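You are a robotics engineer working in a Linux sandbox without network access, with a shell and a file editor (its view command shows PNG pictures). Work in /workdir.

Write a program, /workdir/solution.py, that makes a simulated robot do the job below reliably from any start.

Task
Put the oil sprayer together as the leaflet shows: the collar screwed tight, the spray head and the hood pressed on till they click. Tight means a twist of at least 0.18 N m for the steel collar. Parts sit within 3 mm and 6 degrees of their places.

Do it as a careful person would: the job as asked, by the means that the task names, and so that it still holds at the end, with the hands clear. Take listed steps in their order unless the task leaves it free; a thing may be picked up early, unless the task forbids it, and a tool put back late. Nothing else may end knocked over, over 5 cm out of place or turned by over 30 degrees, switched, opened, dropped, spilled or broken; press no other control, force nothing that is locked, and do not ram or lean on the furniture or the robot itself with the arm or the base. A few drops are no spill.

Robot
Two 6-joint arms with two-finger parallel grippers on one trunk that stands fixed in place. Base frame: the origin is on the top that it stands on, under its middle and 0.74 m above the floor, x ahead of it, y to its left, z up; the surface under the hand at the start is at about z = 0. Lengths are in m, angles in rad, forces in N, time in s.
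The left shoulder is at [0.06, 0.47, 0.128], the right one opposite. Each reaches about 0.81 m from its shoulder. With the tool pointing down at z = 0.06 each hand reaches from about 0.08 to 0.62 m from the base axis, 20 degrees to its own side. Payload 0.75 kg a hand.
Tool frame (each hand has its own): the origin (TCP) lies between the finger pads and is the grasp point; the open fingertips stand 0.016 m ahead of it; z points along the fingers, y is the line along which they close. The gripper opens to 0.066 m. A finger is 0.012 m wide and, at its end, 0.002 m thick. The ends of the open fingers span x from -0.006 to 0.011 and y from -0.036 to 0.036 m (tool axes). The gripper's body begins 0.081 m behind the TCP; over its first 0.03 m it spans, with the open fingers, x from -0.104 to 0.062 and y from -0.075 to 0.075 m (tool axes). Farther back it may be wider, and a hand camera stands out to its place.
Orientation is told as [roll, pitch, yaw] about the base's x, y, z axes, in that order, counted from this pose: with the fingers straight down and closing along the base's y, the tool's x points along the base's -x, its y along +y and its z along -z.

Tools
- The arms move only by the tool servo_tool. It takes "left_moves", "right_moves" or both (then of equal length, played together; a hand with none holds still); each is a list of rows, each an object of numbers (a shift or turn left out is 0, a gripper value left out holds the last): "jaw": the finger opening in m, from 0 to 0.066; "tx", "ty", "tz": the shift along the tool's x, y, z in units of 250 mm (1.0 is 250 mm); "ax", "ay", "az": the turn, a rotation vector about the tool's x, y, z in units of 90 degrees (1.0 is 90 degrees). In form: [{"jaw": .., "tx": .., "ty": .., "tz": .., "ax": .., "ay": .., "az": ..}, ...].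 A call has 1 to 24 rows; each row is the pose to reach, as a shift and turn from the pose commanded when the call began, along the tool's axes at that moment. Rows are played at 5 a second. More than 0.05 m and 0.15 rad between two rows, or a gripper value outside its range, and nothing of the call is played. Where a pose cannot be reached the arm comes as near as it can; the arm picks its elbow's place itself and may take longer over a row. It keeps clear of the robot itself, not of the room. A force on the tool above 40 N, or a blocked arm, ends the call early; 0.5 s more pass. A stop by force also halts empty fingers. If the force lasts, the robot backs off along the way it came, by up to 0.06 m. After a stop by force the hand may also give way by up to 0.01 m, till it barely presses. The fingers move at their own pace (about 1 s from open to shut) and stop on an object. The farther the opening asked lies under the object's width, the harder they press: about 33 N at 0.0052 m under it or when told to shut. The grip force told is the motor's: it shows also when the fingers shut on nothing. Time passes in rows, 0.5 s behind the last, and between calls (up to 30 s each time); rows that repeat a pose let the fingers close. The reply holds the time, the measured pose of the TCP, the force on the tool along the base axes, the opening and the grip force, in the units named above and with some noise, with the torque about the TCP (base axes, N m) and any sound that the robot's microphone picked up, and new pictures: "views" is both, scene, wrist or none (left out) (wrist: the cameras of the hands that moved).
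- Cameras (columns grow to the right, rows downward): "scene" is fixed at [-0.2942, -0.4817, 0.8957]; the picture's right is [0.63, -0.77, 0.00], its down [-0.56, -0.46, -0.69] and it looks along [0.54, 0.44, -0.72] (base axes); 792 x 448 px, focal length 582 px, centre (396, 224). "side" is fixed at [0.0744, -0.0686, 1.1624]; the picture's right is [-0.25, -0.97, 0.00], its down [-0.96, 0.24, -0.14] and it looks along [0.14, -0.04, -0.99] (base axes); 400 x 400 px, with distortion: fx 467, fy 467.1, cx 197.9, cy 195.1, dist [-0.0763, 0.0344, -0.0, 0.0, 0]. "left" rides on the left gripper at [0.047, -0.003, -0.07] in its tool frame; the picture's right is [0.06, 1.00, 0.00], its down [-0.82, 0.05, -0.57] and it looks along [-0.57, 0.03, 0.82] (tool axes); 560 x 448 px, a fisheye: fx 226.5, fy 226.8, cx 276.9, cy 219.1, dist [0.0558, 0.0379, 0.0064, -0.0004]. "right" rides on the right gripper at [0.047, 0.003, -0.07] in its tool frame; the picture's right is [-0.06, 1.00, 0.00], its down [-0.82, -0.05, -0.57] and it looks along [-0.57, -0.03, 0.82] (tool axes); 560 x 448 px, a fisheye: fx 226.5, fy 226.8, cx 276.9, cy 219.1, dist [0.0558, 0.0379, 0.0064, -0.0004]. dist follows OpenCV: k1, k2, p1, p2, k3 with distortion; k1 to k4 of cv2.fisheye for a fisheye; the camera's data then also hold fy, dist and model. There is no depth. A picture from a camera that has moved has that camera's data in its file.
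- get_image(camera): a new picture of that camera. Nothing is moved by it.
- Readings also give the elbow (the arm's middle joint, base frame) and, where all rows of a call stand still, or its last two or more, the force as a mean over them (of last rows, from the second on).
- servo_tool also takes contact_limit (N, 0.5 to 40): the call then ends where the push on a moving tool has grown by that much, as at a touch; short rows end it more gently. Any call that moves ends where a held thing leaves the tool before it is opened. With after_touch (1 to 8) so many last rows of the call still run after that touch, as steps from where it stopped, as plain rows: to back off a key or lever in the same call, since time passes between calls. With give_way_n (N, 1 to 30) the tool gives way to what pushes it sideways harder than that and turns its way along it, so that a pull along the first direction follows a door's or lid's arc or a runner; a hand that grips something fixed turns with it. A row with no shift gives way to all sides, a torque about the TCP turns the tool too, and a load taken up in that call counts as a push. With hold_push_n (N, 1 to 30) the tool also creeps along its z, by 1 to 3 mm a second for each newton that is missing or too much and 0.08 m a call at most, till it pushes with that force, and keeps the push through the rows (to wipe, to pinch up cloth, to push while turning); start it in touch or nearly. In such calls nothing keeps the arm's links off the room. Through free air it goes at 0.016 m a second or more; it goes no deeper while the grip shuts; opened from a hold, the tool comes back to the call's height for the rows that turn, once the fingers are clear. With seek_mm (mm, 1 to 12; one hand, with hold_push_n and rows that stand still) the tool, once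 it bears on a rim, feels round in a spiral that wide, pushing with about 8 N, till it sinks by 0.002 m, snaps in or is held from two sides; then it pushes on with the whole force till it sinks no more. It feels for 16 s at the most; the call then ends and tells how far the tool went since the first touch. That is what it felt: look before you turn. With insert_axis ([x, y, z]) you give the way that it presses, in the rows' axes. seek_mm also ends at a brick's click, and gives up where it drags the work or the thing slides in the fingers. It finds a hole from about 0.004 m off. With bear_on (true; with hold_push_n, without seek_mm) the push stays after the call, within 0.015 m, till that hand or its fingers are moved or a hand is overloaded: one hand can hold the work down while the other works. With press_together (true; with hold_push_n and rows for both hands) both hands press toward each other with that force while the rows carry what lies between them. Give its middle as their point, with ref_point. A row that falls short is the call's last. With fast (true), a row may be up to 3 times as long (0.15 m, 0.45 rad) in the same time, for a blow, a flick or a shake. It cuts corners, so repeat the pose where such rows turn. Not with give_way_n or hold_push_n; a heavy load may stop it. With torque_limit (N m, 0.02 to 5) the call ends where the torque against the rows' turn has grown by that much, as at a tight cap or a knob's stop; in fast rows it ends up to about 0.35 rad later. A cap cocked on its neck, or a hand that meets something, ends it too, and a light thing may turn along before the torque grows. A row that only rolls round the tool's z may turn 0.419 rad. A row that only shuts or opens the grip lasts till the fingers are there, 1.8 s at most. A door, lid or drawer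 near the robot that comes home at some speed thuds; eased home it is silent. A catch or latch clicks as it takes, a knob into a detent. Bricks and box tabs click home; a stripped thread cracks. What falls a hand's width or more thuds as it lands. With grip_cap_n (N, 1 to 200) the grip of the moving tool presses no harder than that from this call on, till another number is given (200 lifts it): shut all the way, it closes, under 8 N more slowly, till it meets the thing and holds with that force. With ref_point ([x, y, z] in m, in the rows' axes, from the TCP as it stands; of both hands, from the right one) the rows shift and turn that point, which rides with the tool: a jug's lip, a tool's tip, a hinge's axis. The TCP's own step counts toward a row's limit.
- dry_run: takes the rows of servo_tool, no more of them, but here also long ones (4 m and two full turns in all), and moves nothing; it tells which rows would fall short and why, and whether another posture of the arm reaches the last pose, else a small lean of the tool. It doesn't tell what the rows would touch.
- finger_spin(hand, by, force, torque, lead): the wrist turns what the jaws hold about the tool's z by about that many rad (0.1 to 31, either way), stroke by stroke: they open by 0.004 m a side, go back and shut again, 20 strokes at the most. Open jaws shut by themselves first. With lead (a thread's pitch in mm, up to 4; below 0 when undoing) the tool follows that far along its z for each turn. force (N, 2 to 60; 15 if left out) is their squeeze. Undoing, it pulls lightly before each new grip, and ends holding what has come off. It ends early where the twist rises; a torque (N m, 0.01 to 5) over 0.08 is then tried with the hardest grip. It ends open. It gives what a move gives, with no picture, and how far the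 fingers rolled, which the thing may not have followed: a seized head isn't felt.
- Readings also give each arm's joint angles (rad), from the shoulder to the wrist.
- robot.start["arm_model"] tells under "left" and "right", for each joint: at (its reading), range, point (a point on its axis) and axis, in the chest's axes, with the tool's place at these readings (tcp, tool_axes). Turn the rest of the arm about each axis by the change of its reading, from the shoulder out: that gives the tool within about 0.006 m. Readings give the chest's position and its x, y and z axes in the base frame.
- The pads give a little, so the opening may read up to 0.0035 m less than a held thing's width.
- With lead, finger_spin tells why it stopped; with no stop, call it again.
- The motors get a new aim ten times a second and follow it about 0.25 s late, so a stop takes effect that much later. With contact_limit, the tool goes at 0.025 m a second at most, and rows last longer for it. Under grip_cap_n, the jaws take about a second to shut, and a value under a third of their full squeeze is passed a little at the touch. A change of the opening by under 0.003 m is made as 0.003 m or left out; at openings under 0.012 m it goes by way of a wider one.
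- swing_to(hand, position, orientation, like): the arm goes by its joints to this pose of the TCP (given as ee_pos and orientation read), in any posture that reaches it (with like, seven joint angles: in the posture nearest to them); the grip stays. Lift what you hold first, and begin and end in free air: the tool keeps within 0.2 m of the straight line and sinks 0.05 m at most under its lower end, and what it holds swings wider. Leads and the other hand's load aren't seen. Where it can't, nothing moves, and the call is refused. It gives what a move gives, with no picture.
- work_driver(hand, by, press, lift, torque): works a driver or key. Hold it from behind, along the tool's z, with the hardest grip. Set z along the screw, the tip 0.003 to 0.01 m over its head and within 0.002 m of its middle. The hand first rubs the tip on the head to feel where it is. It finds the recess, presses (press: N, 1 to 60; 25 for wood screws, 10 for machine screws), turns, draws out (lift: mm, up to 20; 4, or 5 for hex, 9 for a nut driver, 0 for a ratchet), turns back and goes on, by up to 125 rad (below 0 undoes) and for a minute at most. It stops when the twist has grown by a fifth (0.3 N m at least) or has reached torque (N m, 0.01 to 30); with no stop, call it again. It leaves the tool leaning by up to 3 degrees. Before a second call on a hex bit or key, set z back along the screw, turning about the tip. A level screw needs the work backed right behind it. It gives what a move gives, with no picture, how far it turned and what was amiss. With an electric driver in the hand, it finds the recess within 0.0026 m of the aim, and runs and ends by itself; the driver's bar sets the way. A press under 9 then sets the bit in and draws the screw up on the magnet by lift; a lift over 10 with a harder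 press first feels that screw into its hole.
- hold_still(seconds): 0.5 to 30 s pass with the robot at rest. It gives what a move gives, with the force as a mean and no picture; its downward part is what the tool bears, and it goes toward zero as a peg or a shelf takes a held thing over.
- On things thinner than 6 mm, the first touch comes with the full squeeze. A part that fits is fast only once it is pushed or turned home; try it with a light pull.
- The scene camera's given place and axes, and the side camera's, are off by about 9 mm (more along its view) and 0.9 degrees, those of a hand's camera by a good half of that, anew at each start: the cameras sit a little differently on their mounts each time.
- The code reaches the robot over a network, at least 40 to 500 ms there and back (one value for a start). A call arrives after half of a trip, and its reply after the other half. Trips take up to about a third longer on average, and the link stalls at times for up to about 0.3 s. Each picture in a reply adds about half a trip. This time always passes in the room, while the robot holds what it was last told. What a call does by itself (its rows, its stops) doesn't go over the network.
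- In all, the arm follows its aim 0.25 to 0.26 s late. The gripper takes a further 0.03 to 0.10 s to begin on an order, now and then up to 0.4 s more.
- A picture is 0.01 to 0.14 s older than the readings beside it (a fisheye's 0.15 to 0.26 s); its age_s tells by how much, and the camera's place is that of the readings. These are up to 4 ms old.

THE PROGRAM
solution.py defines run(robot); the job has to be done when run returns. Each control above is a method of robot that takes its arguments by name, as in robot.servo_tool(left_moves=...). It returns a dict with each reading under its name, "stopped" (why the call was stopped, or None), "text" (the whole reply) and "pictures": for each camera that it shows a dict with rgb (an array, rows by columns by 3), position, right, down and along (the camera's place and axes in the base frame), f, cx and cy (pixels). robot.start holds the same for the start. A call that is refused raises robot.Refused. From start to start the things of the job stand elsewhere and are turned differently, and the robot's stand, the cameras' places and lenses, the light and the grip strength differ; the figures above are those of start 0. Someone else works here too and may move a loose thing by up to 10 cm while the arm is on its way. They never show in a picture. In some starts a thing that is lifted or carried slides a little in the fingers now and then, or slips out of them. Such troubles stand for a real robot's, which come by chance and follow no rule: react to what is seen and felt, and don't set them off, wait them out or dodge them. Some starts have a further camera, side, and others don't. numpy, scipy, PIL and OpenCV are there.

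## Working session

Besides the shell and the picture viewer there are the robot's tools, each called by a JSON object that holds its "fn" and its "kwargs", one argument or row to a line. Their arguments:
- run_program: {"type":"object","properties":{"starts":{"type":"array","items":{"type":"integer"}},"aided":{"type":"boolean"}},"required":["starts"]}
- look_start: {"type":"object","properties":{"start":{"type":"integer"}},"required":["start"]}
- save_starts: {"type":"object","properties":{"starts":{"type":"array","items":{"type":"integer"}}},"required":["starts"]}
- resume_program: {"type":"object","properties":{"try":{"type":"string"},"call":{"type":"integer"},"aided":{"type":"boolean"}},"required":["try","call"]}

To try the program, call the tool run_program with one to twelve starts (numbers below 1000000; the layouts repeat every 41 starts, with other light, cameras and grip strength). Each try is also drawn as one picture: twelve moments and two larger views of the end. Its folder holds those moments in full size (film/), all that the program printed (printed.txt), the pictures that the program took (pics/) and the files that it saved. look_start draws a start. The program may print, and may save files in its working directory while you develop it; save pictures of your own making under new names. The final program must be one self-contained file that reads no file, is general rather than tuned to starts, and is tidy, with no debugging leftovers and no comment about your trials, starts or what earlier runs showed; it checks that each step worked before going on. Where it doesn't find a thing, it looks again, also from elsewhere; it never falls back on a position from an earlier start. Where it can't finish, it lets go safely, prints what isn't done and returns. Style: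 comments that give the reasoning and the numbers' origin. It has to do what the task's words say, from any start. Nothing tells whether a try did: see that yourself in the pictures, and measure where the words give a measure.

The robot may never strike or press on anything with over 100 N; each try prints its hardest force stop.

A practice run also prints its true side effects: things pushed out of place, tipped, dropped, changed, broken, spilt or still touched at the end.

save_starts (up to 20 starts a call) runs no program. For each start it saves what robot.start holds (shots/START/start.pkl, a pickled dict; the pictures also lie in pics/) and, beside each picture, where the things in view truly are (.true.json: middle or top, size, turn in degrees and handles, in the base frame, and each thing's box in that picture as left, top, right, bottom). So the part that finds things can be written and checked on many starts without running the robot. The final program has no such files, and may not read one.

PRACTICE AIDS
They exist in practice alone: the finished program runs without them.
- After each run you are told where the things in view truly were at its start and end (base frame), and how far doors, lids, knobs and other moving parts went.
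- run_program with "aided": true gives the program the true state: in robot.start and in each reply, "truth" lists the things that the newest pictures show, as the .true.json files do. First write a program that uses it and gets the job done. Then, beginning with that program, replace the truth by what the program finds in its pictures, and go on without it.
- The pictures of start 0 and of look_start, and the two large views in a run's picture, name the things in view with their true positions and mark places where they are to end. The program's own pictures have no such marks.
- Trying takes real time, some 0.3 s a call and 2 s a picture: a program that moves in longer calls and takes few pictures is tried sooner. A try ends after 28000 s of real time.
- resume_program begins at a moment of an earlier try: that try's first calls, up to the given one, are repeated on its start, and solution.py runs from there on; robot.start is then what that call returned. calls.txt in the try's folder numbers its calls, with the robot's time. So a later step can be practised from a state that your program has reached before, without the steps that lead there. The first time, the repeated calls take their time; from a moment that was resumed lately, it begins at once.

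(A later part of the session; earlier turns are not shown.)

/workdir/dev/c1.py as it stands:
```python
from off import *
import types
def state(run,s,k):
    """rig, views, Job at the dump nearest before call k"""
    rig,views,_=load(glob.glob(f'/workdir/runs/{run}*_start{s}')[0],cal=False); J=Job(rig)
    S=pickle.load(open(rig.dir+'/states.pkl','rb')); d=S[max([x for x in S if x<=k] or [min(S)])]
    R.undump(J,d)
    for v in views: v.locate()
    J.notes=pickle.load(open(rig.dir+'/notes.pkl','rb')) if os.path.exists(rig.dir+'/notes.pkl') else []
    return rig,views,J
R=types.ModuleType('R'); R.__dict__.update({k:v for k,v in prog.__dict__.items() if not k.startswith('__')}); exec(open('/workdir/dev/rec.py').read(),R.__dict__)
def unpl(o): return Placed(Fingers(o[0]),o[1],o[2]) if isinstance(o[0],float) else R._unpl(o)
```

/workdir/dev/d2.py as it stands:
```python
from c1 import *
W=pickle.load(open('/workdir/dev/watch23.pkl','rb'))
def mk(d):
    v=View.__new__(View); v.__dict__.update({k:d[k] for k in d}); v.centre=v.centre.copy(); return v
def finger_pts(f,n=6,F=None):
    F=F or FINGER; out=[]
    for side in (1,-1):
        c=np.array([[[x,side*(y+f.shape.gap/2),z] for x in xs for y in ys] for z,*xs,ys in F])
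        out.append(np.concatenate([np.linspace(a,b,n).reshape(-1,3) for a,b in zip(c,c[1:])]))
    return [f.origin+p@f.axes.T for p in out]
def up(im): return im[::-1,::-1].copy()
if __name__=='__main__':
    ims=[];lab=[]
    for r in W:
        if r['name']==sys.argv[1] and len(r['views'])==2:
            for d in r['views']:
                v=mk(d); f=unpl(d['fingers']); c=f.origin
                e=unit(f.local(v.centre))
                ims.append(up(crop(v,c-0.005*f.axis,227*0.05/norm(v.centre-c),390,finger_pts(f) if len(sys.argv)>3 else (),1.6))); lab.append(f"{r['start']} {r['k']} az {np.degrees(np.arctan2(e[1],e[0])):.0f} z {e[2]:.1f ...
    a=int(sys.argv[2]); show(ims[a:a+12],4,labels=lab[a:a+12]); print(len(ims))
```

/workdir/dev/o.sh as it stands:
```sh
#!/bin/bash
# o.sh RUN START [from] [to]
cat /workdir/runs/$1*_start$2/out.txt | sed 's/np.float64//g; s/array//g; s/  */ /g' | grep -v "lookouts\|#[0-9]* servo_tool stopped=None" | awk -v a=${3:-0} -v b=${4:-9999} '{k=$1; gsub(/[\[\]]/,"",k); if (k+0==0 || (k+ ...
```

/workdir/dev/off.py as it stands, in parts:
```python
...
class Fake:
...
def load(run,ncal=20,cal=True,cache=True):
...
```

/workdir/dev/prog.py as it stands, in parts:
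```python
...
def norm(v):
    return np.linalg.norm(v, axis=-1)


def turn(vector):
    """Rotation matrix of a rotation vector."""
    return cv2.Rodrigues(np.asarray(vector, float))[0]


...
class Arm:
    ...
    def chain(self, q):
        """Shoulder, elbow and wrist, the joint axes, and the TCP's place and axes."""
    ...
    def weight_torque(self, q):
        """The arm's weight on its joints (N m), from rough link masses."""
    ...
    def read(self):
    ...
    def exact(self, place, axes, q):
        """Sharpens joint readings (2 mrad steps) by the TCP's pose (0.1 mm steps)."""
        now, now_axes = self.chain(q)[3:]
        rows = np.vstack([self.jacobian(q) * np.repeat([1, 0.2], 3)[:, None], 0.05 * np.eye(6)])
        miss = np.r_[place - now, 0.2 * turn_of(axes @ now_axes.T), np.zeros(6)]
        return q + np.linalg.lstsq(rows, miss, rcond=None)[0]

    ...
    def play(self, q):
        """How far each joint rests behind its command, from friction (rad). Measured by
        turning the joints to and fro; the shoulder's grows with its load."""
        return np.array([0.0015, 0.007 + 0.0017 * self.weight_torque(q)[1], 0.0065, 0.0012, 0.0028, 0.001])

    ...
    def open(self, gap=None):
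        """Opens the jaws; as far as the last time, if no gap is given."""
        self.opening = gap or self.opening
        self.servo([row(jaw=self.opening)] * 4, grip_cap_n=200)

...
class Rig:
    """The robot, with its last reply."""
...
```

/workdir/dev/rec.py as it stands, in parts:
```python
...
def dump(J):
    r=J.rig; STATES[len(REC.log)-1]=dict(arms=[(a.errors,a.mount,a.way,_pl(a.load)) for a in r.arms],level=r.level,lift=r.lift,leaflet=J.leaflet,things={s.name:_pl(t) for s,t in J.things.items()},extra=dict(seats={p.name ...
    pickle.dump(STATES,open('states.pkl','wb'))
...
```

View /workdir/v.png

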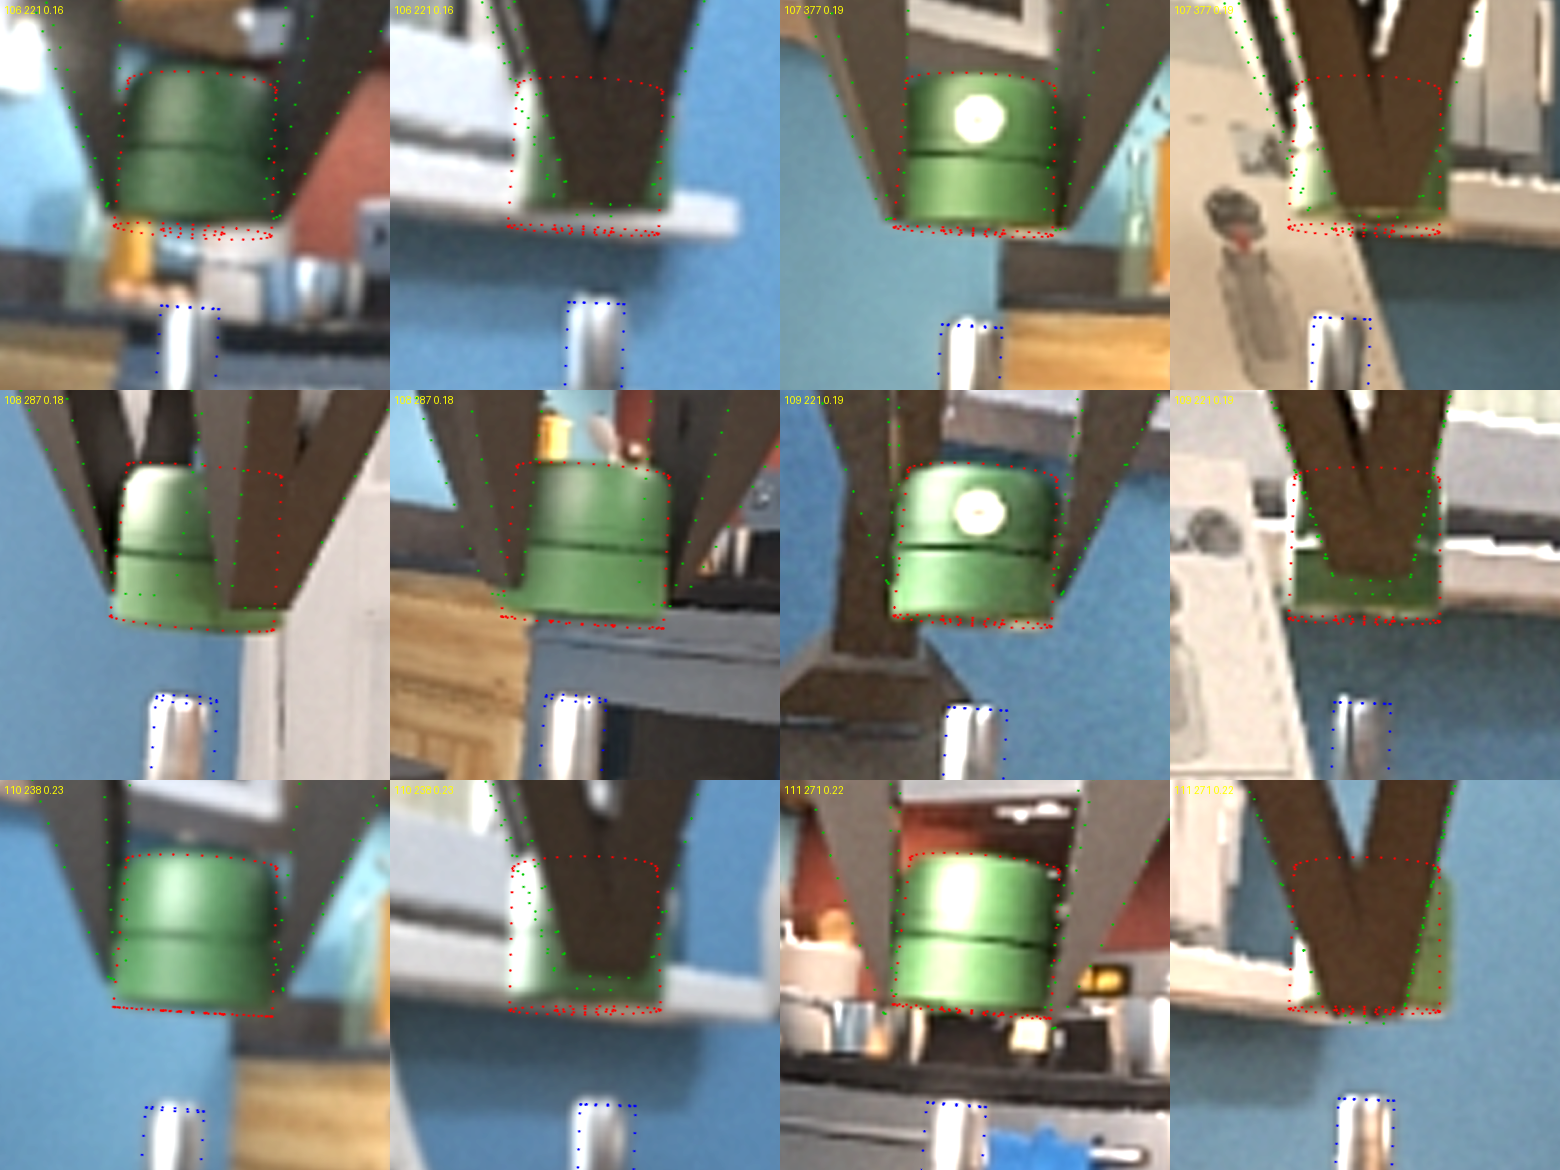

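```bash
cd /workdir/dev; python3 d6.py "hood"; cp ../v.png ../v3.png; python3 d6.py collar; ./o.sh 023 110 230 260
```

```text
106 254 2 qf 0.31 q 0.34 (old 0.33) bottle [0.6 2.  2.9] foot in tool [ 2.9 -0.1 28.8] axis [-0.5  0. ] new-old [0.  0.1 0. ]
106 260 1 qf 0.40 q 0.41 (old 0.42) bottle [0.8 2.  2.3] foot in tool [ 2.9 -0.1 28.8] axis [-0.5  0. ] new-old [-0.2 -0.1  0.1]
107 459 2 qf 0.34 q 0.24 (old 0.24) bottle [ 1.2  3.  -2.2] foot in tool [ 6.6 -0.1 30.8] axis [-11.8   0.1] new-old [-0.1 -0.1  0.1]
107 462 1 qf 0.40 q 0.42 (old 0.43) bottle [ 1.1  3.  -0.1] foot in tool [ 6.2 -0.1 30. ] axis [-11.1   0.1] new-old [-0.1  0.2 -0.1]
108 320 2 qf 0.33 q 0.29 (old 0.30) bottle [ 0.2 -1.5  2.5] foot in tool [ 4.   0.1 32. ] axis [ 0.9 -0.1] new-old [-0.   0.   0.1]
108 324 1 qf 0.39 q 0.34 (old 0.34) bottle [ 0.2 -1.4  2. ] foot in tool [ 4.3  0.  31.6] axis [ 0.2 -0.1] new-old [-0. -0.  0.]
109 296 2 qf 0.33 q 0.23 (old 0.24) bottle [-0.6 -0.2  0.9] foot in tool [ 6.2 -0.2 28.8] axis [-10.9   0.2] new-old [0.1 0.2 0.1]
109 299 1 qf 0.30 q 0.26 (old 0.26) bottle [-0.6 -0.3  0.2] foot in tool [ 6.6 -0.2 28.8] axis [-10.1   0.2] new-old [-0.1 -0.1  0.5]
110 268 2 qf 0.31 q 0.31 (old 0.31) bottle [0.5 1.3 2.1] foot in tool [ 0.8 -0.1 29.3] axis [-0.4  0.1] new-old [-0.1  0.2  0. ]
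110 271 1 qf 0.35 q 0.33 (old 0.29) bottle [0.7 1.3 2.7] foot in tool [ 1.  -0.1 27.2] axis [-0.7 -0.1] new-old [-0.   0.1 -0.1]
111 300 2 qf 0.34 q 0.32 (old 0.33) bottle [1.3 0.1 3. ] foot in tool [ 4.7  0.2 29.3] axis [-0.8 -0.6] new-old [-0.1  0.  -0. ]
111 303 1 qf 0.39 q 0.44 (old 0.44) bottle [ 1.1 -0.   2.5] foot in tool [ 4.7  0.2 29.6] axis [-0.8 -0.6] new-old [-0.   0.1 -0.1]
112 248 2 qf 0.29 q 0.22 (old 0.20) bottle [ 2.4 -4.9  1.4] foot in tool [ 6.1  0.1 32.5] axis [-10.1   0.1] new-old [-1.9  6.7 -1.5]
112 251 1 qf 0.29 q 0.40 (old 0.09) bottle [ 2.1 -4.5 -0.2] foot in tool [ 5.   0.1 31.7] axis [-9.5 -0. ] new-old [-1.3  7.  -0.6]
115 229 2 qf 0.29 q 0.28 (old 0.27) bottle [ 0.7 -3.8  2.9] foot in tool [ 6.2 -0.2 28.2] axis [-9.5 -0. ] new-old [0.1 0.  0. ]
115 233 1 qf 0.29 q 0.28 (old 0.27) bottle [ 0.3 -3.4  1.8] foot in tool [ 7.  -0.2 28.1] axis [-10.7  -0.2] new-old [-0.1 -0.4  0.1]
116 400 2 qf 0.35 q 0.37 (old 0.37) bottle [-0.2 -1.3  1.2] foot in tool [ 3.  -0.2 29.7] axis [0.4 0. ] new-old [-0.1  0.1 -0. ]
116 402 1 qf 0.26 q 0.27 (old 0.27) bottle [-0.3 -1.   1.8] foot in tool [ 2.2 -0.2 29.2] axis [ 0.1 -0. ] new-old [0.6 0.4 0.1]
117 252 2 qf 0.38 q 0.34 (old 0.33) bottle [-1.2  1.1  1.5] foot in tool [-0.7 -0.2 30.3] axis [9.2 0.1] new-old [-0.2  0.2 -0. ]
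117 255 1 qf 0.34 q 0.37 (old 0.37) bottle [-1.2  1.1  0.4] foot in tool [-0.9 -0.1 31.2] axis [9.7 0. ] new-old [-0.1  0.4 -0.1]
106 138 2 qf 0.39 q 0.27 (old 0.28) bottle [-0.6 -1.8  2.1] foot in tool [ 4.  -0.1 18.3] axis [-1.4  0.3] new-old [ 0.1 -0.2 -0. ]
106 141 1 qf 0.44 q 0.27 (old 0.29) bottle [-0.3 -1.7  2.1] foot in tool [ 3.6 -0.1 18. ] axis [-0.3  0.5] new-old [-0.1 -0.4 -0.2]
107 188 2 qf 0.40 q 0.19 (old 0.19) bottle [-0.4 -0.7  0. ] foot in tool [ 3.8 -0.1 20.2] axis [-7.9 -0.3] new-old [ 0.2  0.1 -0. ]
107 190 1 qf 0.39 q 0.23 (old 0.23) bottle [ 0.2 -1.1 -0.4] foot in tool [ 3.8 -0.2 20.6] axis [-7.9 -0.3] new-old [-0.   0.1 -0. ]
107 199 2 qf 0.37 q 0.16 (old 0.11) bottle [ 0.7 -0.6 -0.1] foot in tool [ 4.7  0.  19.2] axis [-3.1 -0.4] new-old [-0.6 -2.1  0.3]
107 206 1 qf 0.36 q 0.20 (old 0.12) bottle [ 0.4 -0.7 -0.4] foot in tool [ 5.   0.1 19.8] axis [-1.6 -0.4] new-old [ 0.2 -1.3  0.5]
107 215 2 qf 0.38 q 0.18 (old 0.15) bottle [-0.3 -1.8  0.2] foot in tool [ 5.   0.1 20.1] axis [-2.6  0.2] new-old [-0.  -0.8 -1.4]
107 219 1 qf 0.36 q 0.19 (old 0.14) bottle [-0.5 -1.6 -0.8] foot in tool [ 4.8  0.2 18.9] axis [-2.9  0.1] new-old [-0.  -0.9  0.7]
107 228 2 qf 0.38 q 0.29 (old 0.31) bottle [ 0.  -1.3  0.2] foot in tool [ 5.5  0.3 19. ] axis [-7.2  0.6] new-old [-3.  -3.1 -0.1]
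107 230 1 qf 0.38 q 0.36 (old 0.33) bottle [ 0.1 -1.3 -0.8] foot in tool [ 5.6  0.3 19.6] axis [-7.3  0.5] new-old [-3.1 -3.2 -0. ]
107 305 2 qf 0.41 q 0.23 (old 0.21) bottle [ 0.1 -1.7  0.9] foot in tool [ 4.   0.2 21.2] axis [-7.2  0.7] new-old [-0.1 -0.7  1. ]
107 307 1 qf 0.41 q 0.27 (old 0.25) bottle [ 0.  -1.7  0. ] foot in tool [ 3.9  0.2 20.8] axis [-7.4  0.8] new-old [ 0.  -0.7  0.9]
108 197 2 qf 0.33 q 0.31 (old 0.33) bottle [-1.5  2.5  2.2] foot in tool [ 1.5 -0.1 19.8] axis [0.9 0.2] new-old [-0.2 -0.4  0.2]
108 200 1 qf 0.31 q 0.27 (old 0.28) bottle [-1.5  2.5  2.2] foot in tool [ 1.2 -0.1 19.3] axis [0.2 0.2] new-old [-0.3  0.3  0. ]
109 142 2 qf 0.38 q 0.18 (old 0.18) bottle [-0.4 -0.5  1.5] foot in tool [ 3.9 -0.1 18.9] axis [-12.1   0.3] new-old [-0.1  0.1  0. ]
109 148 1 qf 0.33 q 0.34 (old 0.34) bottle [-0.4 -0.5  1.4] foot in tool [ 3.9 -0.1 19.7] axis [-12.1   0.3] new-old [-0.   0.1  0. ]
110 126 2 qf 0.40 q 0.18 (old 0.18) bottle [-0.7 -1.4  1.6] foot in tool [ 3.6  0.1 19.2] axis [1.1 0.3] new-old [ 0.5  0.1 -0.1]
110 131 1 qf 0.30 q 0.22 (old 0.20) bottle [-0.7 -1.4  1. ] foot in tool [ 3.   0.1 20.1] axis [1.8 0.3] new-old [ 0.7  0.5 -0. ]
111 198 2 qf 0.38 q 0.27 (old 0.27) bottle [-0.9 -0.2  2.8] foot in tool [ 3.9  0.1 22.6] axis [ 0.3 -0.4] new-old [ 0.1  0.1 -0. ]
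111 200 1 qf 0.37 q 0.28 (old 0.27) bottle [-0.8 -0.1  2.2] foot in tool [ 3.8  0.1 23.1] axis [ 1.2 -0.3] new-old [ 0.1  0.1 -0. ]
112 149 2 qf 0.28 q 0.16 (old 0.17) bottle [-2.3  2.7  1.8] foot in tool [ 3.7 -0.1 18.5] axis [1.8 0.2] new-old [ 2.7  0.9 -0.6]
112 152 1 qf 0.26 q 0.23 (old 0.21) bottle [-2.3  2.7  1.8] foot in tool [ 3.7 -0.1 17.2] axis [0.9 0.2] new-old [2.5 1.2 1. ]
114 151 2 qf 0.26 q 0.23 (old 0.23) bottle [-1.   0.2  2.6] foot in tool [ 6.5 -0.  19.8] axis [-10.4   0.1] new-old [ 0.5  1.2 -0.1]
114 153 1 qf 0.28 q 0.34 (old 0.27) bottle [-0.3  0.8  1.3] foot in tool [ 6.5 -0.  20.6] axis [-10.2   0.1] new-old [-0.4  0.7 -0.2]
114 162 2 qf 0.28 q 0.12 (old 0.14) bottle [-0.3  0.4  1.9] foot in tool [ 5.7 -0.1 23.7] axis [-9.6  0.3] new-old [-2.4  1.5  0. ]
114 165 1 qf 0.21 q 0.07 (old 0.06) bottle [-0.3  0.4  2.2] foot in tool [ 5.7 -0.1 23.8] axis [-9.3  0.3] new-old [-1.7  1.1 -0.2]
115 127 2 qf 0.37 q 0.25 (old 0.25) bottle [-0.5 -0.7  1.4] foot in tool [ 3.2 -0.1 21.9] axis [2.1 0.4] new-old [ 0.2 -0.2 -0.1]
115 132 1 qf 0.36 q 0.23 (old 0.23) bottle [-0.7 -0.6  0.9] foot in tool [ 4.3 -0.1 22.4] axis [2.  0.4] new-old [ 0.2 -0.2  0. ]
116 256 2 qf 0.38 q 0.24 (old 0.24) bottle [ 0.4 -1.2  1.1] foot in tool [ 3.2 -0.1 19.4] axis [-0.9  0.2] new-old [ 0.4  2.1 -0.1]
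116 260 1 qf 0.36 q 0.29 (old 0.29) bottle [ 0.4 -1.3 -0. ] foot in tool [ 4.1 -0.1 20.2] axis [-0.4  0.3] new-old [-0.2  1.8  0.1]
117 146 2 qf 0.31 q 0.26 (old 0.27) bottle [-0.9 -0.8  1.1] foot in tool [ 2.3 -0.2 20.8] axis [-0.4  0.3] new-old [-0.1  0.4 -0. ]
117 149 1 qf 0.33 q 0.38 (old 0.38) bottle [-0.7 -0.7  0.9] foot in tool [ 2.3 -0.2 21. ] axis [0.3 0.3] new-old [-0.2  0.3 -0. ]
[231] over bottle q 0.15 [-0. -2.7 0. ] tilt 0.0
[234] sight bottle q 0.16 [ 0.7 -0.5 2.5] tilt 0.0
[238] sight bottle q 0.17 [-1.1 -0.9 2.4] tilt 0.0
[238] watch2 spray head q 0.21 [-1.1 0.9 -2.4] tilt 1.1
[242] sight bottle q 0.17 [-1.3 -1.1 2.5] tilt 0.0
[242] watch1 spray head q 0.17 [-0.3 -0.3 -2.8] tilt 0.9
[242] off 0.1
[243] lower 0.143 [ -0.4 0.5 142.9] [ 7.1 18.4 6.3]
[244] press 12 snap [ -0.5 1.2 136. ] [ 6.4 14. 4.1]
[247] sight bottle q 0.13 [1.6 1.4 2.4] tilt 0.0
[247] mount hood cost 1.1 right 0.02 [ 0. 0. -1.]
[253] down hood q 0.40 [ 0.2 -0.8 1.6] tilt 0.0
[255] down hood q 0.40 [ 0. -0. -0.1] tilt 0.0
[257] gripped right p [ 240.6 -129. 42.9] gap 35.8
```

View /workdir/v3.png

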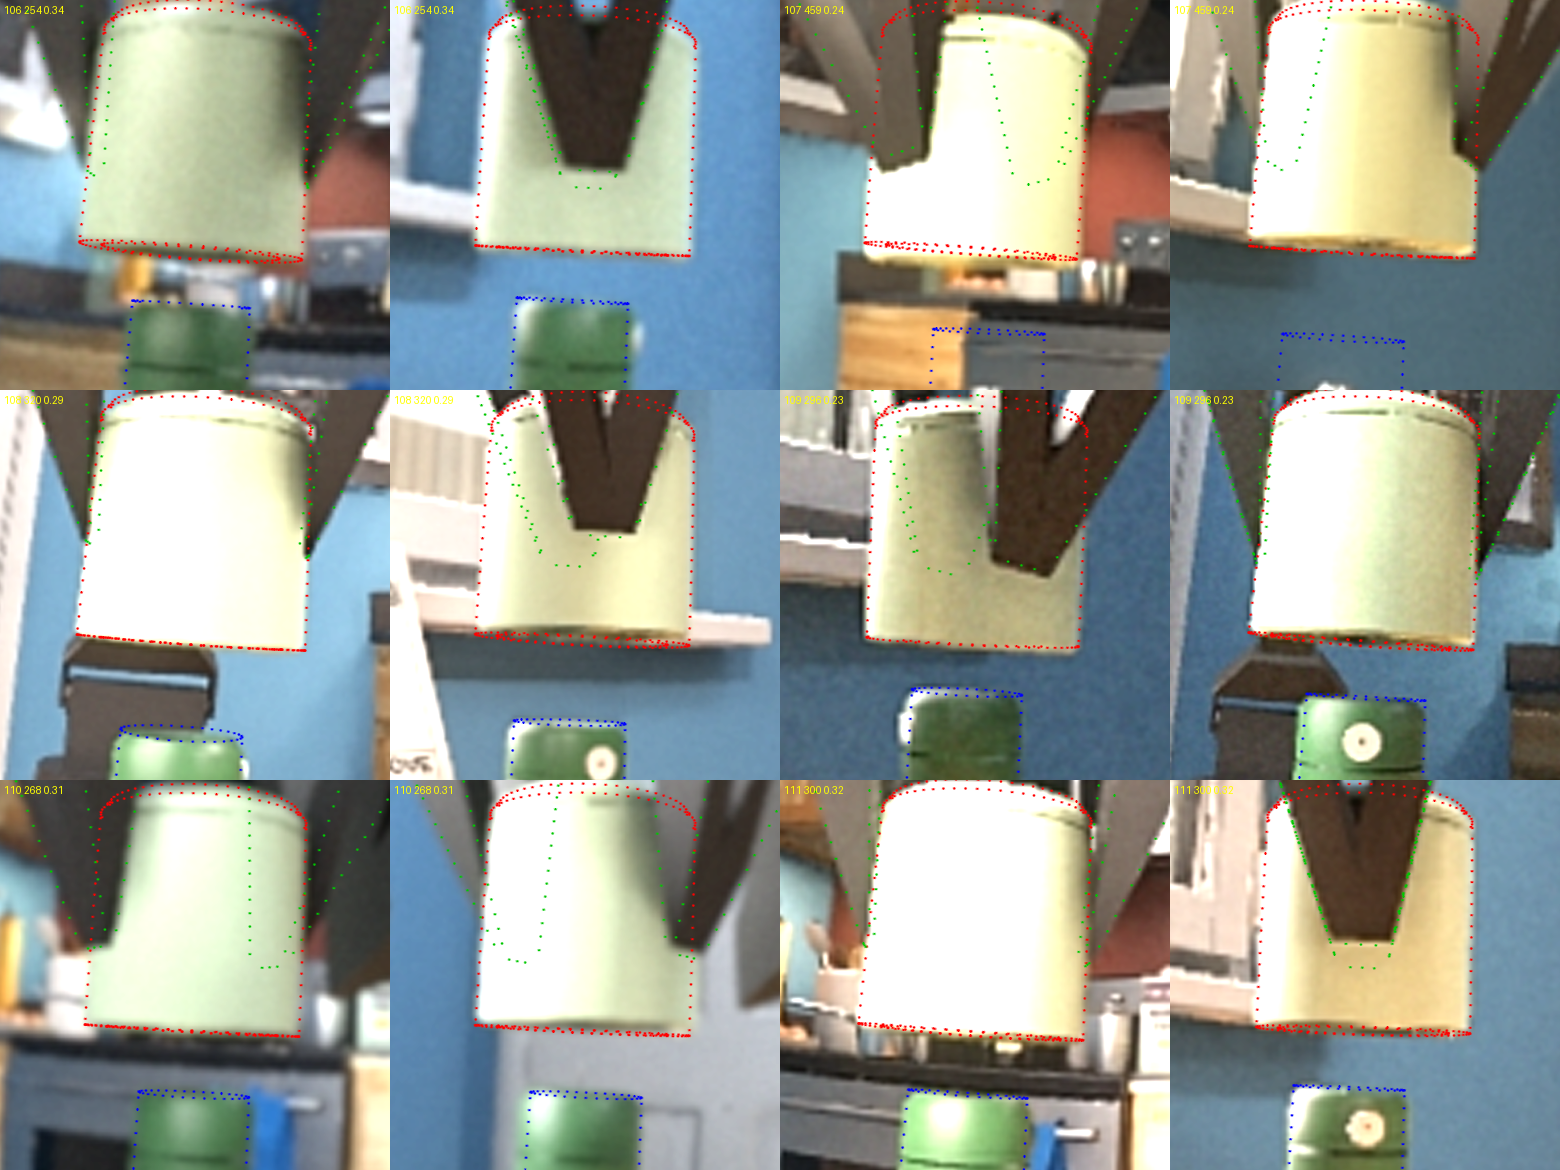

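View /workdir/v2.png

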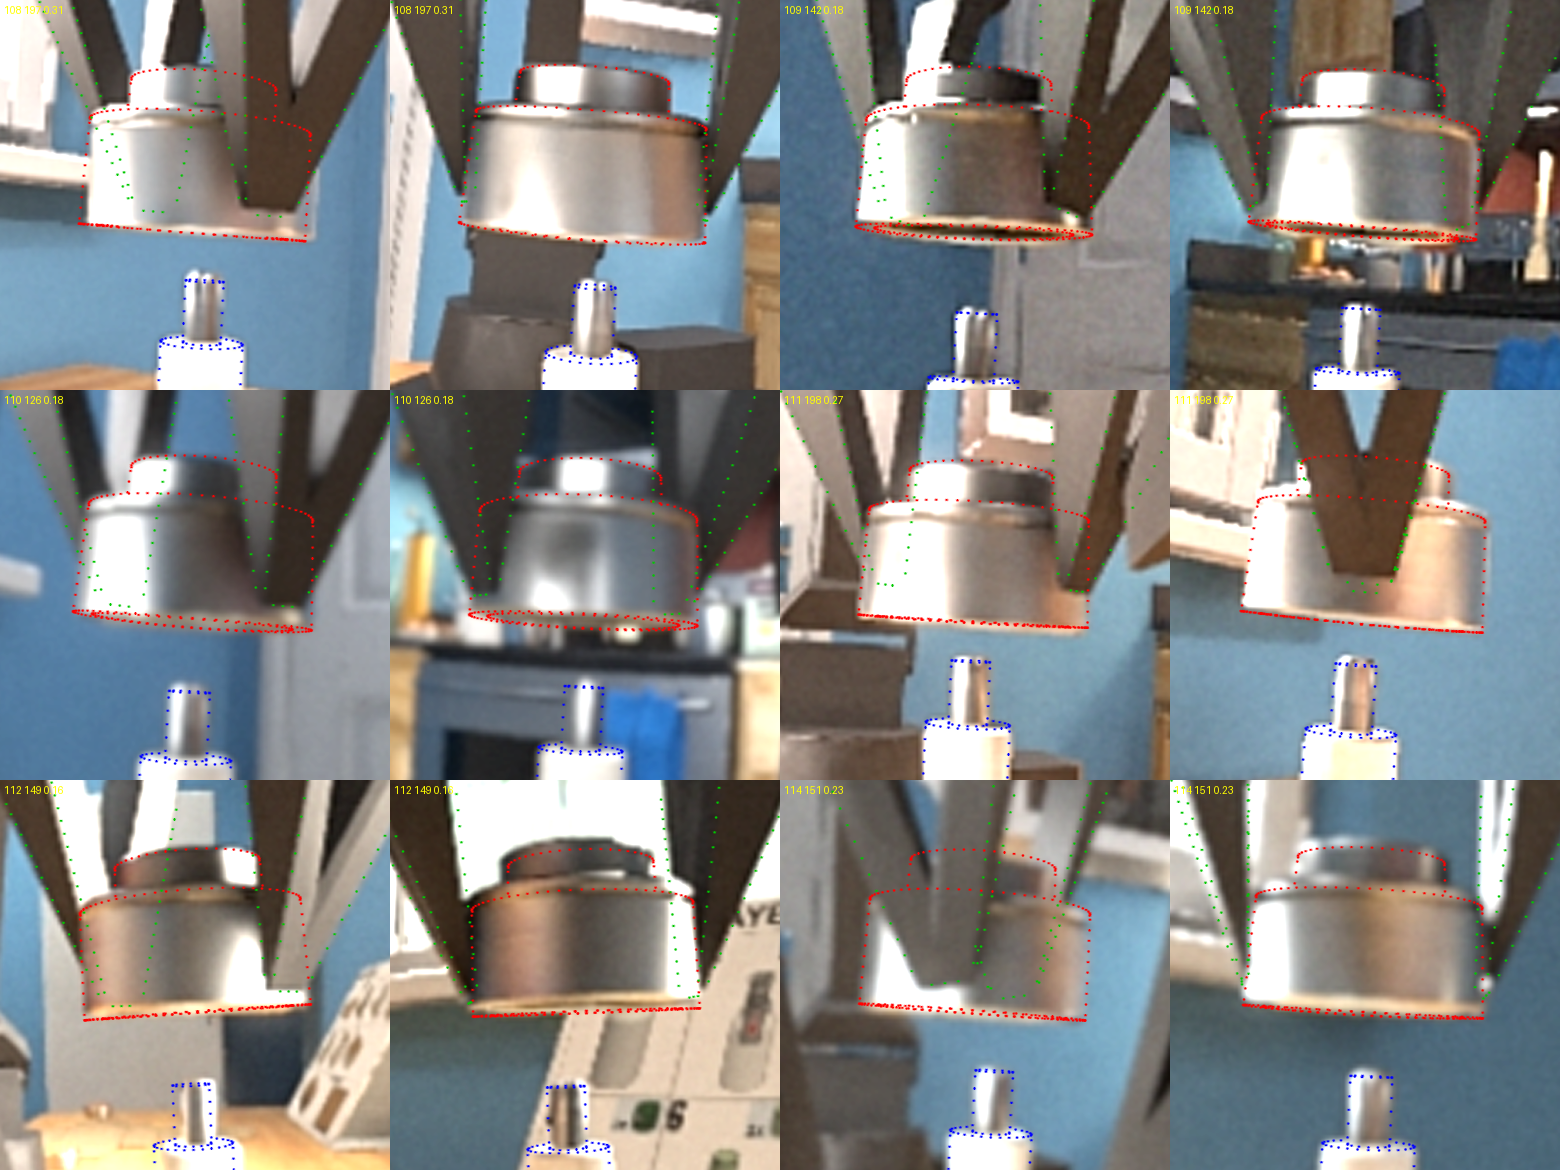

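```bash
cd /workdir/dev; ./o.sh 023 107 170 320; echo; ./o.sh 023 114 135 180; for s in 106 108 109 110 111 112 115 116 117; do echo $s; grep -A24 "mount collar" ../runs/023_start$s/out.txt | grep "lower\|off " | sed 's/  */ /g'; done
```

```text
[173] down collar q 0.20 [-1.1 0.1 1.2] tilt 0.0
[175] down collar q 0.24 [-0.1 -0.3 -0.2] tilt 0.0
[177] gripped left p [345.9 73.8 33.8] gap 42.2
[181] over bottle q 0.17 [ 0.6 -3. 0. ] tilt 0.0
[184] sight bottle q 0.18 [-0. -0. -1.3] tilt 0.0
[188] sight bottle q 0.16 [-1.3 0.8 -0.3] tilt 0.0
[188] watch2 collar q 0.19 [ 0. 0.2 -0.8] tilt 2.2
[190] sight bottle q 0.15 [-1. 0.7 0.1] tilt 0.0
[190] watch1 collar q 0.23 [-0.4 0.3 0.1] tilt 0.3
[190] off 0.6
[191] lower 0.136 [ 0.1 -0.9 135.5] [-1.7 5.5 -4.9]
[192] lower 0.114 [ -0.1 -0.1 114.2] [ 2.8 -9.5 3.4]
[193] lower 0.104 [ 0.3 -0.8 110.9] [-1.7 2.4 2.6]
[195] sight bottle q 0.19 [-1.3 0.9 -0.2] tilt 0.0
[199] sight bottle q 0.20 [ 0.3 0.2 -1.3] tilt 0.0
[199] watch2 collar q 0.11 [0.3 2.7 0.6] tilt 0.4
[205] settle failed [ 0.6662 -0.8586 2.3596 0.5977 -3.5502 -0.4446]
[206] sight bottle q 0.21 [ 0.3 0.2 -1.2] tilt 0.0
[206] watch1 collar q 0.12 [-0.5 -0.4 -0.4] tilt 0.3
[206] off 0.2
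[207] lower 0.136 [ -1. 0.7 136. ] [-3.6 8.3 -5.3]
[208] lower 0.114 [ 0.5 -1.8 115.3] [-1.7 2.4 -2.6]
[209] lower 0.104 [ 0.5 -0.8 115.6] [ 3.3 -10.6 12.5]
[211] sight bottle q 0.19 [-0.3 -0.2 -1.3] tilt 0.0
[215] sight bottle q 0.16 [-1. 0.7 -0.2] tilt 0.0
[215] watch2 collar q 0.15 [0.9 0.5 1. ] tilt 0.7
[219] sight bottle q 0.16 [-1.4 0.9 0. ] tilt 0.0
[219] watch1 collar q 0.14 [ 0.3 -0.2 0. ] tilt 0.0
[219] off 1.2
[220] lower 0.136 [ 0.2 -1.5 137.8] [ 1.5 -1.2 -0.7]
[221] lower 0.114 [ 0.1 0.8 114.1] [-2.7 7.2 -5.2]
[222] lower 0.104 [ 0.1 -0.7 111.3] [ 3.2 -5.3 8.1]
[224] sight bottle q 0.18 [-1.3 0.9 -0.1] tilt 0.0
[228] sight bottle q 0.19 [-0.3 -0.2 -1.3] tilt 0.0
[228] watch2 collar q 0.31 [ 2.5 2.6 -0.3] tilt 0.3
[230] sight bottle q 0.18 [-0.3 -0.2 -1.4] tilt 0.0
[230] watch1 collar q 0.33 [0.1 0.1 0.4] tilt 0.1
[230] off 0.7
[231] lower 0.136 [ -0.2 -0.1 136.1] [ 1.6 -2.7 0.1]
[232] lower 0.114 [ 0.2 -0.4 115.5] [ 2.6 -6.2 0.9]
[233] lower 0.104 [ 0.7 -2. 114.8] [ 4.3 -12. 11. ]
[234] TROUBLE the collar does not go in
[285] search hood merit 0.599 ('standing', ([ 0.3274, -0.1984, 0.033 ]), 0.52)
[285] search spray head merit 0.382 ('standing', ([ 0.131 , -0.0882, 0.0226]), 0.36)
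[285] search bottle merit 0.130 ('standing', ([ 0.2468, -0.0043, 0.0862]), 0.2)
[285] search collar merit 0.167 ('standing', ([0.3492, 0.0733, 0.0286]), 0.22)
[285] bottle [((7.7), None), ((11.4), ([ 0.2118, -0.0082])), ((11.4), ([0.2506, 0.0024])), ((12.1), ([0.1818, 0.0218])), ((12.5), ([0.2906, 0.0024]))]
[285] mount collar cost 1.9 left 0.0095 [-0.1736 0. -0.9848]
[289] down collar q 0.21 [-0.6 0.1 0.7] tilt 0.0
[291] down collar q 0.22 [-0.2 -0.5 -0.3] tilt 0.0
[294] gripped left p [347.8 72.4 36.3] gap 41.6
[298] over bottle q 0.16 [ 0.6 -3.8 0. ] tilt 0.0
[301] sight bottle q 0.18 [-0.3 -0.2 -1.6] tilt 0.0
[305] sight bottle q 0.17 [-1. 0.6 1.1] tilt 0.0
[305] watch2 collar q 0.21 [ 0.2 2. -3.8] tilt 1.5
[307] sight bottle q 0.18 [-1. 0.6 -0.3] tilt 0.0
[307] watch1 collar q 0.25 [-0. 0. 1.4] tilt 0.1
[307] off 0.7
[308] lower 0.136 [ -0. -0.4 135.7] [-0.5 0.9 -2.5]
[309] lower 0.114 [ 0.7 0.7 112.9] [ 4.5 -13.2 2.2]
[310] lower 0.104 [ 0.2 0.2 104.6] [-1.1 4.6 -2.6]
[313] sight bottle q 0.19 [-0.7 0.5 2. ] tilt 0.0
[313] screw cost 3.0 left [ 0.2453 -0.008 0.0842] [ 0.3619 0.9308 -0.0508]
[320] holds right p [245.2 -8.5 82.1] gap 51.0

[137] down collar q 0.24 [ 1. 1.8 -0.2] tilt 0.0
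[139] down collar q 0.25 [0.2 0. 0.2] tilt 0.0
[141] gripped right p [396.9 -29.8 34.2] gap 42.9
[144] over bottle q 0.12 [-2.4 1. 0. ] tilt 0.0
[147] sight bottle q 0.16 [-1.5 0.8 2.5] tilt 0.0
[151] sight bottle q 0.17 [-1.6 -1.3 3. ] tilt 0.0
[151] watch2 collar q 0.23 [ 2.2 -3. -3.4] tilt 0.6
[153] sight bottle q 0.16 [-1.3 -1.1 2.9] tilt 0.0
[153] watch1 collar q 0.27 [ 0. -0. 0.7] tilt 0.1
[153] off 0.3
[154] lower 0.136 [ -0.1 -0.3 133.5] [ 1.2 1.7 -1.6]
[155] lower 0.114 [ -1.6 1.3 116.5] [ 4.1 14.7 4.2]
[156] lower 0.104 [ -0.3 1.8 110.4] [1.8 7.1 3.5]
[158] sight bottle q 0.16 [-0.9 -0.7 3.1] tilt 0.0
[162] sight bottle q 0.16 [-1. 0.6 2.8] tilt 0.0
[162] watch2 collar q 0.14 [ 1.1 0.6 -3.8] tilt 1.0
[165] sight bottle q 0.16 [-1. 0.6 2.8] tilt 0.0
[165] watch1 collar q 0.06 [-0.7 0.4 -0.2] tilt 0.6
[165] off 1.4
[166] lower 0.136 [ -0.2 -0.4 134.7] [ 4. 10.5 3.1]
[167] lower 0.114 [ -0.4 -1. 114.5] [ -3.1 -11.7 -5.9]
[168] lower 0.104 [ -0.3 2.3 106.8] [ 0.1 -0.2 -1.3]
[171] sight bottle q 0.07 [-1.1 0.6 3. ] tilt 0.0
[171] TROUBLE the bottle is not seen with the collar on it
106
[141] off 0.3
[142] lower 0.136 [ -1.3 -0.8 135.8] [0.6 3.8 0.3]
[143] lower 0.114 [ 0.6 0.9 115.5] [ 1.7 4.4 -0.3]
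[144] lower 0.104 [ 0.8 -0.1 103.6] [-2.9 -5.8 -5.3]
108
[200] off 1.4
[201] lower 0.136 [ 0.1 0.2 133.6] [ 5.4 11.3 2.6]
[202] lower 0.114 [ -0.3 -2.4 113.1] [ 2.6 3.3 -1.2]
[203] lower 0.104 [ 1.2 0.4 108.2] [-3.8 -6.5 -4.9]
109
[148] off 0.3
[149] lower 0.136 [ -0.9 -2. 134.9] [-3.4 -4.3 -5.9]
[150] lower 0.114 [ 0.8 2. 116.7] [ 5.1 12.3 4.5]
[151] lower 0.104 [ -0.1 -0.3 105.7] [ 0.7 2.8 -0.7]
110
[131] off 0.7
[132] lower 0.136 [ 0.1 0.4 136. ] [ -5.5 -17.1 -9.2]
[133] lower 0.114 [ 0.6 1.7 112.7] [-1. -1.4 -3.4]
[134] lower 0.104 [ -0.2 0. 104.4] [-2.6 -7. -5.3]
111
[200] off 0.3
[201] lower 0.136 [ -0.1 0.8 134.3] [3.4 9.5 2.1]
[202] lower 0.114 [ 0.1 -0.2 114.8] [ 2.9 10.5 3.5]
[203] lower 0.104 [ 0.5 -0.6 105.3] [-1.6 -5.2 -4.2]
112
[152] off 1.0
[153] lower 0.136 [ -0.1 1.1 134.3] [-2.9 5.8 -4.1]
[154] lower 0.114 [ 0.7 -0.4 115.1] [ 4.3 -10.8 2.5]
[155] lower 0.104 [ -0.2 -0.7 106.3] [ 0.8 -2.2 0.8]
115
[132] off 0.6
[133] lower 0.136 [ 1.3 -0.7 140.3] [-0.4 -2.5 -0.1]
[134] lower 0.114 [ 0.3 0.4 114. ] [ 3.1 -15. 4.7]
[135] lower 0.104 [ -0.2 0.5 105.6] [-0.3 1.1 -0.2]
116
[260] off 0.2
[261] lower 0.136 [ -1. -0.5 136.8] [0.6 7.4 3.5]
[262] lower 0.114 [ 0.1 0.5 114.8] [ 3.7 10.9 3.1]
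[263] lower 0.104 [ 0.3 -0.4 104.3] [1.7 9.8 2.5]
117
[149] off 0.3
[150] lower 0.136 [ 0.4 -0.5 137. ] [ 0.6 3.6 -0.1]
[151] lower 0.114 [ 0.5 -0.8 113.9] [2.9 8.1 1. ]
[152] lower 0.104 [ -0.1 -0.3 105.3] [0.8 3.9 1. ]
```

```bash
cd /workdir/dev; cat > d7.py <<'E'
from c1 import *
rows=[]
for s in (106,107,108,109,110,111):
    log=pickle.load(open(f'/workdir/runs/023_start{s}/log.pkl','rb')); rig=Rig(Fake(log[0][2]))
    for k,(n,kw,r) in enumerate(log[1:],1):
        before=[(a.q.copy(),a.as_read) for a in rig.arms]
        rig.reply=r
        for a in rig.arms: a.read()
        for i,a in enumerate(rig.arms):
            mv=kw.get(a.name+'_moves')
            if not mv: continue
            last=mv[-1]; sh=np.array([last[c] for c in('tx','ty','tz')])*0.25; sw=np.array([last[c] for c in('ax','ay','az')])*np.pi/2
            p0,R0=a.chain(before[i][0])[3:]; goal=p0+R0@sh; gR=R0@turn(sw)
            qg=a.exact(goal,gR,a.q); qg=a.exact(goal,gR,qg)
            rows.append(dict(s=s,k=k,arm=i,n=len(mv),q0=before[i][0],qg=qg,q=a.q.copy(),e=a.chain(a.q)[3]-goal,move=norm(sh)+norm(sw),opts=[x for x in kw if not x.endswith('moves')],play=a.play(a.q),tq=a.weight_torque(a.q),stopped=r['stopped'],mv=mv))
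    del log
pickle.dump(rows,open('calls.pkl','wb'))
E
python3 d7.py; cat > d8.py <<'E'
from c1 import *
rows=pickle.load(open('calls.pkl','rb'))
prev={}; X=[];Y=[];M=[];D=[]
for r in rows:
    key=(r['s'],r['arm'])
    if r['move']>0 and not r['opts'] and key in prev and not prev[key]['opts']:
        X.append(prev[key]['q']-prev[key]['qg']); Y.append(r['q']-r['qg']); M.append(r['move']); D.append(r['qg']-r['q0'])
    if r['move']>0: prev[key]=r
X,Y,M,D=map(np.array,(X,Y,M,D)); print(len(X))
for name,sel in (('all',M>0),('short',M<0.06),('long',M>0.06)):
    print(name,sel.sum())
    for j in range(6):
        ok=sel&(np.abs(X[:,j])<0.015)&(np.abs(Y[:,j])<0.015); x,y=X[ok,j],Y[ok,j]
        c=np.linalg.lstsq(np.c_[x,np.sign(D[ok,j]),0*x+1],y,rcond=None)[0]
        print(j,'sd %.2f slope %.2f dir %.2f const %.2f resid %.2f'%(y.std()*1000,c[0],c[1]*1000,c[2]*1000,(y-np.c_[x,np.sign(D[ok,j]),0*x+1]@c).std()*1000))
E
python3 d8.py
```

```text
1142
all 1142
0 sd 4.05 slope 0.03 dir 1.35 const 0.37 resid 3.83
1 sd 5.47 slope 0.00 dir 2.01 const 0.41 resid 5.09
2 sd 5.28 slope -0.24 dir -0.32 const 0.59 resid 5.13
3 sd 5.52 slope -0.08 dir 0.05 const -0.14 resid 5.50
4 sd 4.86 slope -0.30 dir -1.02 const -0.22 resid 4.60
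5 sd 4.88 slope -0.09 dir -0.23 const 0.19 resid 4.85
short 433
0 sd 1.40 slope 0.02 dir 0.09 const 0.05 resid 1.40
1 sd 3.43 slope 0.05 dir -0.35 const 0.09 resid 3.40
2 sd 4.35 slope -0.22 dir -1.28 const 0.60 resid 4.16
3 sd 2.62 slope -0.11 dir 0.18 const 0.06 resid 2.57
4 sd 3.74 slope -0.34 dir -0.60 const -0.17 resid 3.48
5 sd 3.32 slope -0.19 dir -0.01 const 0.03 resid 3.26
long 709
0 sd 5.16 slope 0.00 dir 2.22 const 0.59 resid 4.66
1 sd 6.46 slope -0.05 dir 3.63 const 0.91 resid 5.32
2 sd 5.78 slope -0.28 dir 0.32 const 0.94 resid 5.55
3 sd 6.93 slope -0.07 dir -0.09 const -0.31 resid 6.91
4 sd 5.46 slope -0.29 dir -1.29 const -0.10 resid 5.16
5 sd 5.77 slope -0.07 dir -0.47 const 0.31 resid 5.74
```

```bash
cd /workdir/dev; cat > d9.py <<'E'
from c1 import *
rows=pickle.load(open('calls.pkl','rb'))
for s,a,b in ((109,143,151),(107,189,193),(108,198,203),(110,127,134),(106,139,144)):
    for r in rows:
        if r['s']==s and a<=r['k']<=b and r['move']>0 and r['move']<0.3: print(s,r['k'],r['arm'],'n',r['n'],'dq',np.round((r['qg']-r['q0'])*1000,0),'err',np.round((r['q']-r['qg'])*1000,1),'xyz',np.round(r['e']*1000,1),'play',np.round(r['play'][1:3]*1000,1))
E
python3 d9.py | sed 's/  */ /g'
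```

```text
109 143 1 n 5 dq [ -1. -34. 92. 8. -93. 1.] err [ 0.9 9.8 -0.7 -1.2 -4. 1.9] xyz [ 0.4 1.4 -4.6] play [19.5 6.5]
109 144 1 n 3 dq [ -0. -11. 5. -1. -1. -0.] err [-0.7 -3.9 8.2 2.6 -2.6 -1.9] xyz [-0.7 -1.2 -0.7] play [19.4 6.5]
109 145 1 n 3 dq [-0. 0. -0. -1. -6. 1.] err [ 0.4 -0. -2.3 1. 7.3 -0.9] xyz [-0.7 -0.7 0.5] play [19.4 6.5]
109 146 1 n 3 dq [-0. -0. 1. -2. -5. 1.] err [ -0.1 0.3 1.1 0.8 -10.5 -0.1] xyz [ 0.6 1.7 -0.2] play [19.4 6.5]
109 147 1 n 3 dq [ 0. 0. -0. -0. 9. 0.] err [ 0.2 -0.1 -0.1 -0.3 1.1 0.1] xyz [-0.1 -0.2 0. ] play [19.4 6.5]
109 149 1 n 6 dq [ 0. 8. 25. 1. -26. -0.] err [-0.2 -0.2 2.5 -0.9 7.4 -0.4] xyz [-0.5 -1.9 -1. ] play [19.4 6.5]
109 150 1 n 6 dq [ 0. 7. 58. 1. -75. 1.] err [-0. -1.4 -3.5 -0.5 -5.7 5.1] xyz [0.8 1.7 2.1] play [19.5 6.5]
109 151 1 n 7 dq [ 0. 7. 29. -0. -25. 0.] err [ 0.4 -2.1 -0.5 -1.6 1.9 1.6] xyz [ 0. -0.3 1.2] play [19.5 6.5]
107 189 0 n 5 dq [ -4. 39. -35. 8. 36. -6.] err [ 0.2 -0.5 0.9 -1.5 -0.9 5.3] xyz [-0.2 -0.1 -0. ] play [20. 6.5]
107 191 0 n 7 dq [ 1. -3. 50. -2. -51. 5.] err [-1. 1.2 -0.9 2.9 -2.7 -6.1] xyz [ 0.3 -0.7 -0.2] play [20. 6.5]
107 192 0 n 6 dq [ 1. 2. 67. -3. -67. 6.] err [ 1.4 2.6 -3.5 -2.9 4. 4.9] xyz [ 0.2 0. -0.3] play [20.1 6.5]
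107 193 0 n 6 dq [ -1. 1. 32. 2. -36. 1.] err [ 0.3 -12.5 0.2 -0.8 -3.6 -3.4] xyz [ 0.2 -0.5 6.5] play [20. 6.5]
108 198 1 n 4 dq [-2. 13. -6. 19. 16. -3.] err [ 1.7 -7.5 5.9 1.2 -4.3 3.6] xyz [-1.3 -0.3 1.7] play [19. 6.5]
108 199 1 n 3 dq [ 0. 7. -2. -5. -0. 0.] err [-0.5 -0.5 1.2 -1.6 0.8 -0.4] xyz [ 0.3 -0.6 -0.1] play [19. 6.5]
108 201 1 n 7 dq [ 1. -11. 58. 2. -66. 1.] err [-0. 5.6 -0.5 1.7 -0.1 -0.1] xyz [-0.1 0.5 -2.5] play [19. 6.5]
108 202 1 n 6 dq [ -0. 2. 61. -1. -68. -0.] err [-0.5 -1.8 7.7 -1. 1.4 -2. ] xyz [-0.5 -2.2 -1.5] play [19. 6.5]
108 203 1 n 5 dq [ 1. 7. 17. 0. -32. 1.] err [-2. -3. -7.8 0.6 5.6 -0. ] xyz [1. 0.4 3.7] play [19. 6.5]
110 127 1 n 4 dq [ -5. 27. -19. 13. 18. -4.] err [ 2.1 -3.9 4.9 -1.2 -2.3 3.1] xyz [-1. -0.3 0.4] play [20.2 6.5]
110 128 1 n 3 dq [-2. 4. -2. -0. 0. -2.] err [-0.4 -2.6 -1.1 -1.8 1.8 1.5] xyz [ 0.4 -0.5 1.6] play [20.2 6.5]
110 129 1 n 3 dq [-0. 3. 1. 3. -1. -2.] err [-0.1 -2.9 7.2 -1.1 -2.6 -7.2] xyz [-0.1 -1. -0.8] play [20.2 6.5]
110 130 1 n 3 dq [-0. 2. -7. 1. 1. 7.] err [-0.1 4.8 -7.7 2.9 7.4 -2.1] xyz [-0.4 0.4 -0. ] play [20.2 6.5]
110 132 1 n 6 dq [ 0. 5. 32. -1. -27. -1.] err [-0.5 2.9 -5. -0.2 3.1 3.8] xyz [0.4 0.3 0. ] play [20.3 6.5]
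110 133 1 n 6 dq [ -0. -4. 78. 0. -76. -1.] err [ 0.3 4.4 -1.6 -0. -6.4 -0.7] xyz [ 0.5 1.6 -1.7] play [20.3 6.5]
110 134 1 n 5 dq [ -0. -2. 31. 0. -25. 0.] err [0.1 0. 0.1 0.9 0.1 0.5] xyz [-0.2 0. -0. ] play [20.3 6.5]
106 139 1 n 3 dq [ -4. -30. 58. 5. -55. -4.] err [ 2. 6. -7.4 -0.7 1.8 2.9] xyz [-0.3 1.6 -0.6] play [19.5 6.5]
106 140 1 n 3 dq [-2. -5. 10. 0. -4. -1.] err [-0.1 -0.5 -2.7 0.2 2.7 -0.3] xyz [-0. -0. 1.1] play [19.5 6.5]
106 142 1 n 7 dq [ -8. 13. 25. 18. -23. -8.] err [ 2.4 -3.5 6.3 -0.8 -1.5 3.3] xyz [-1.3 -0.8 -0.2] play [19.5 6.5]
106 143 1 n 6 dq [ -2. 9. 56. 1. -66. -3.] err [-1.8 1.3 -5.3 2.6 1.2 0.1] xyz [0.6 0.8 1. ] play [19.6 6.5]
106 144 1 n 6 dq [ 2. 3. 32. -3. -32. 1.] err [-1.1 1.9 -0. -1.2 -1. -6.4] xyz [ 0.8 -0. -0.9] play [19.6 6.5]
```

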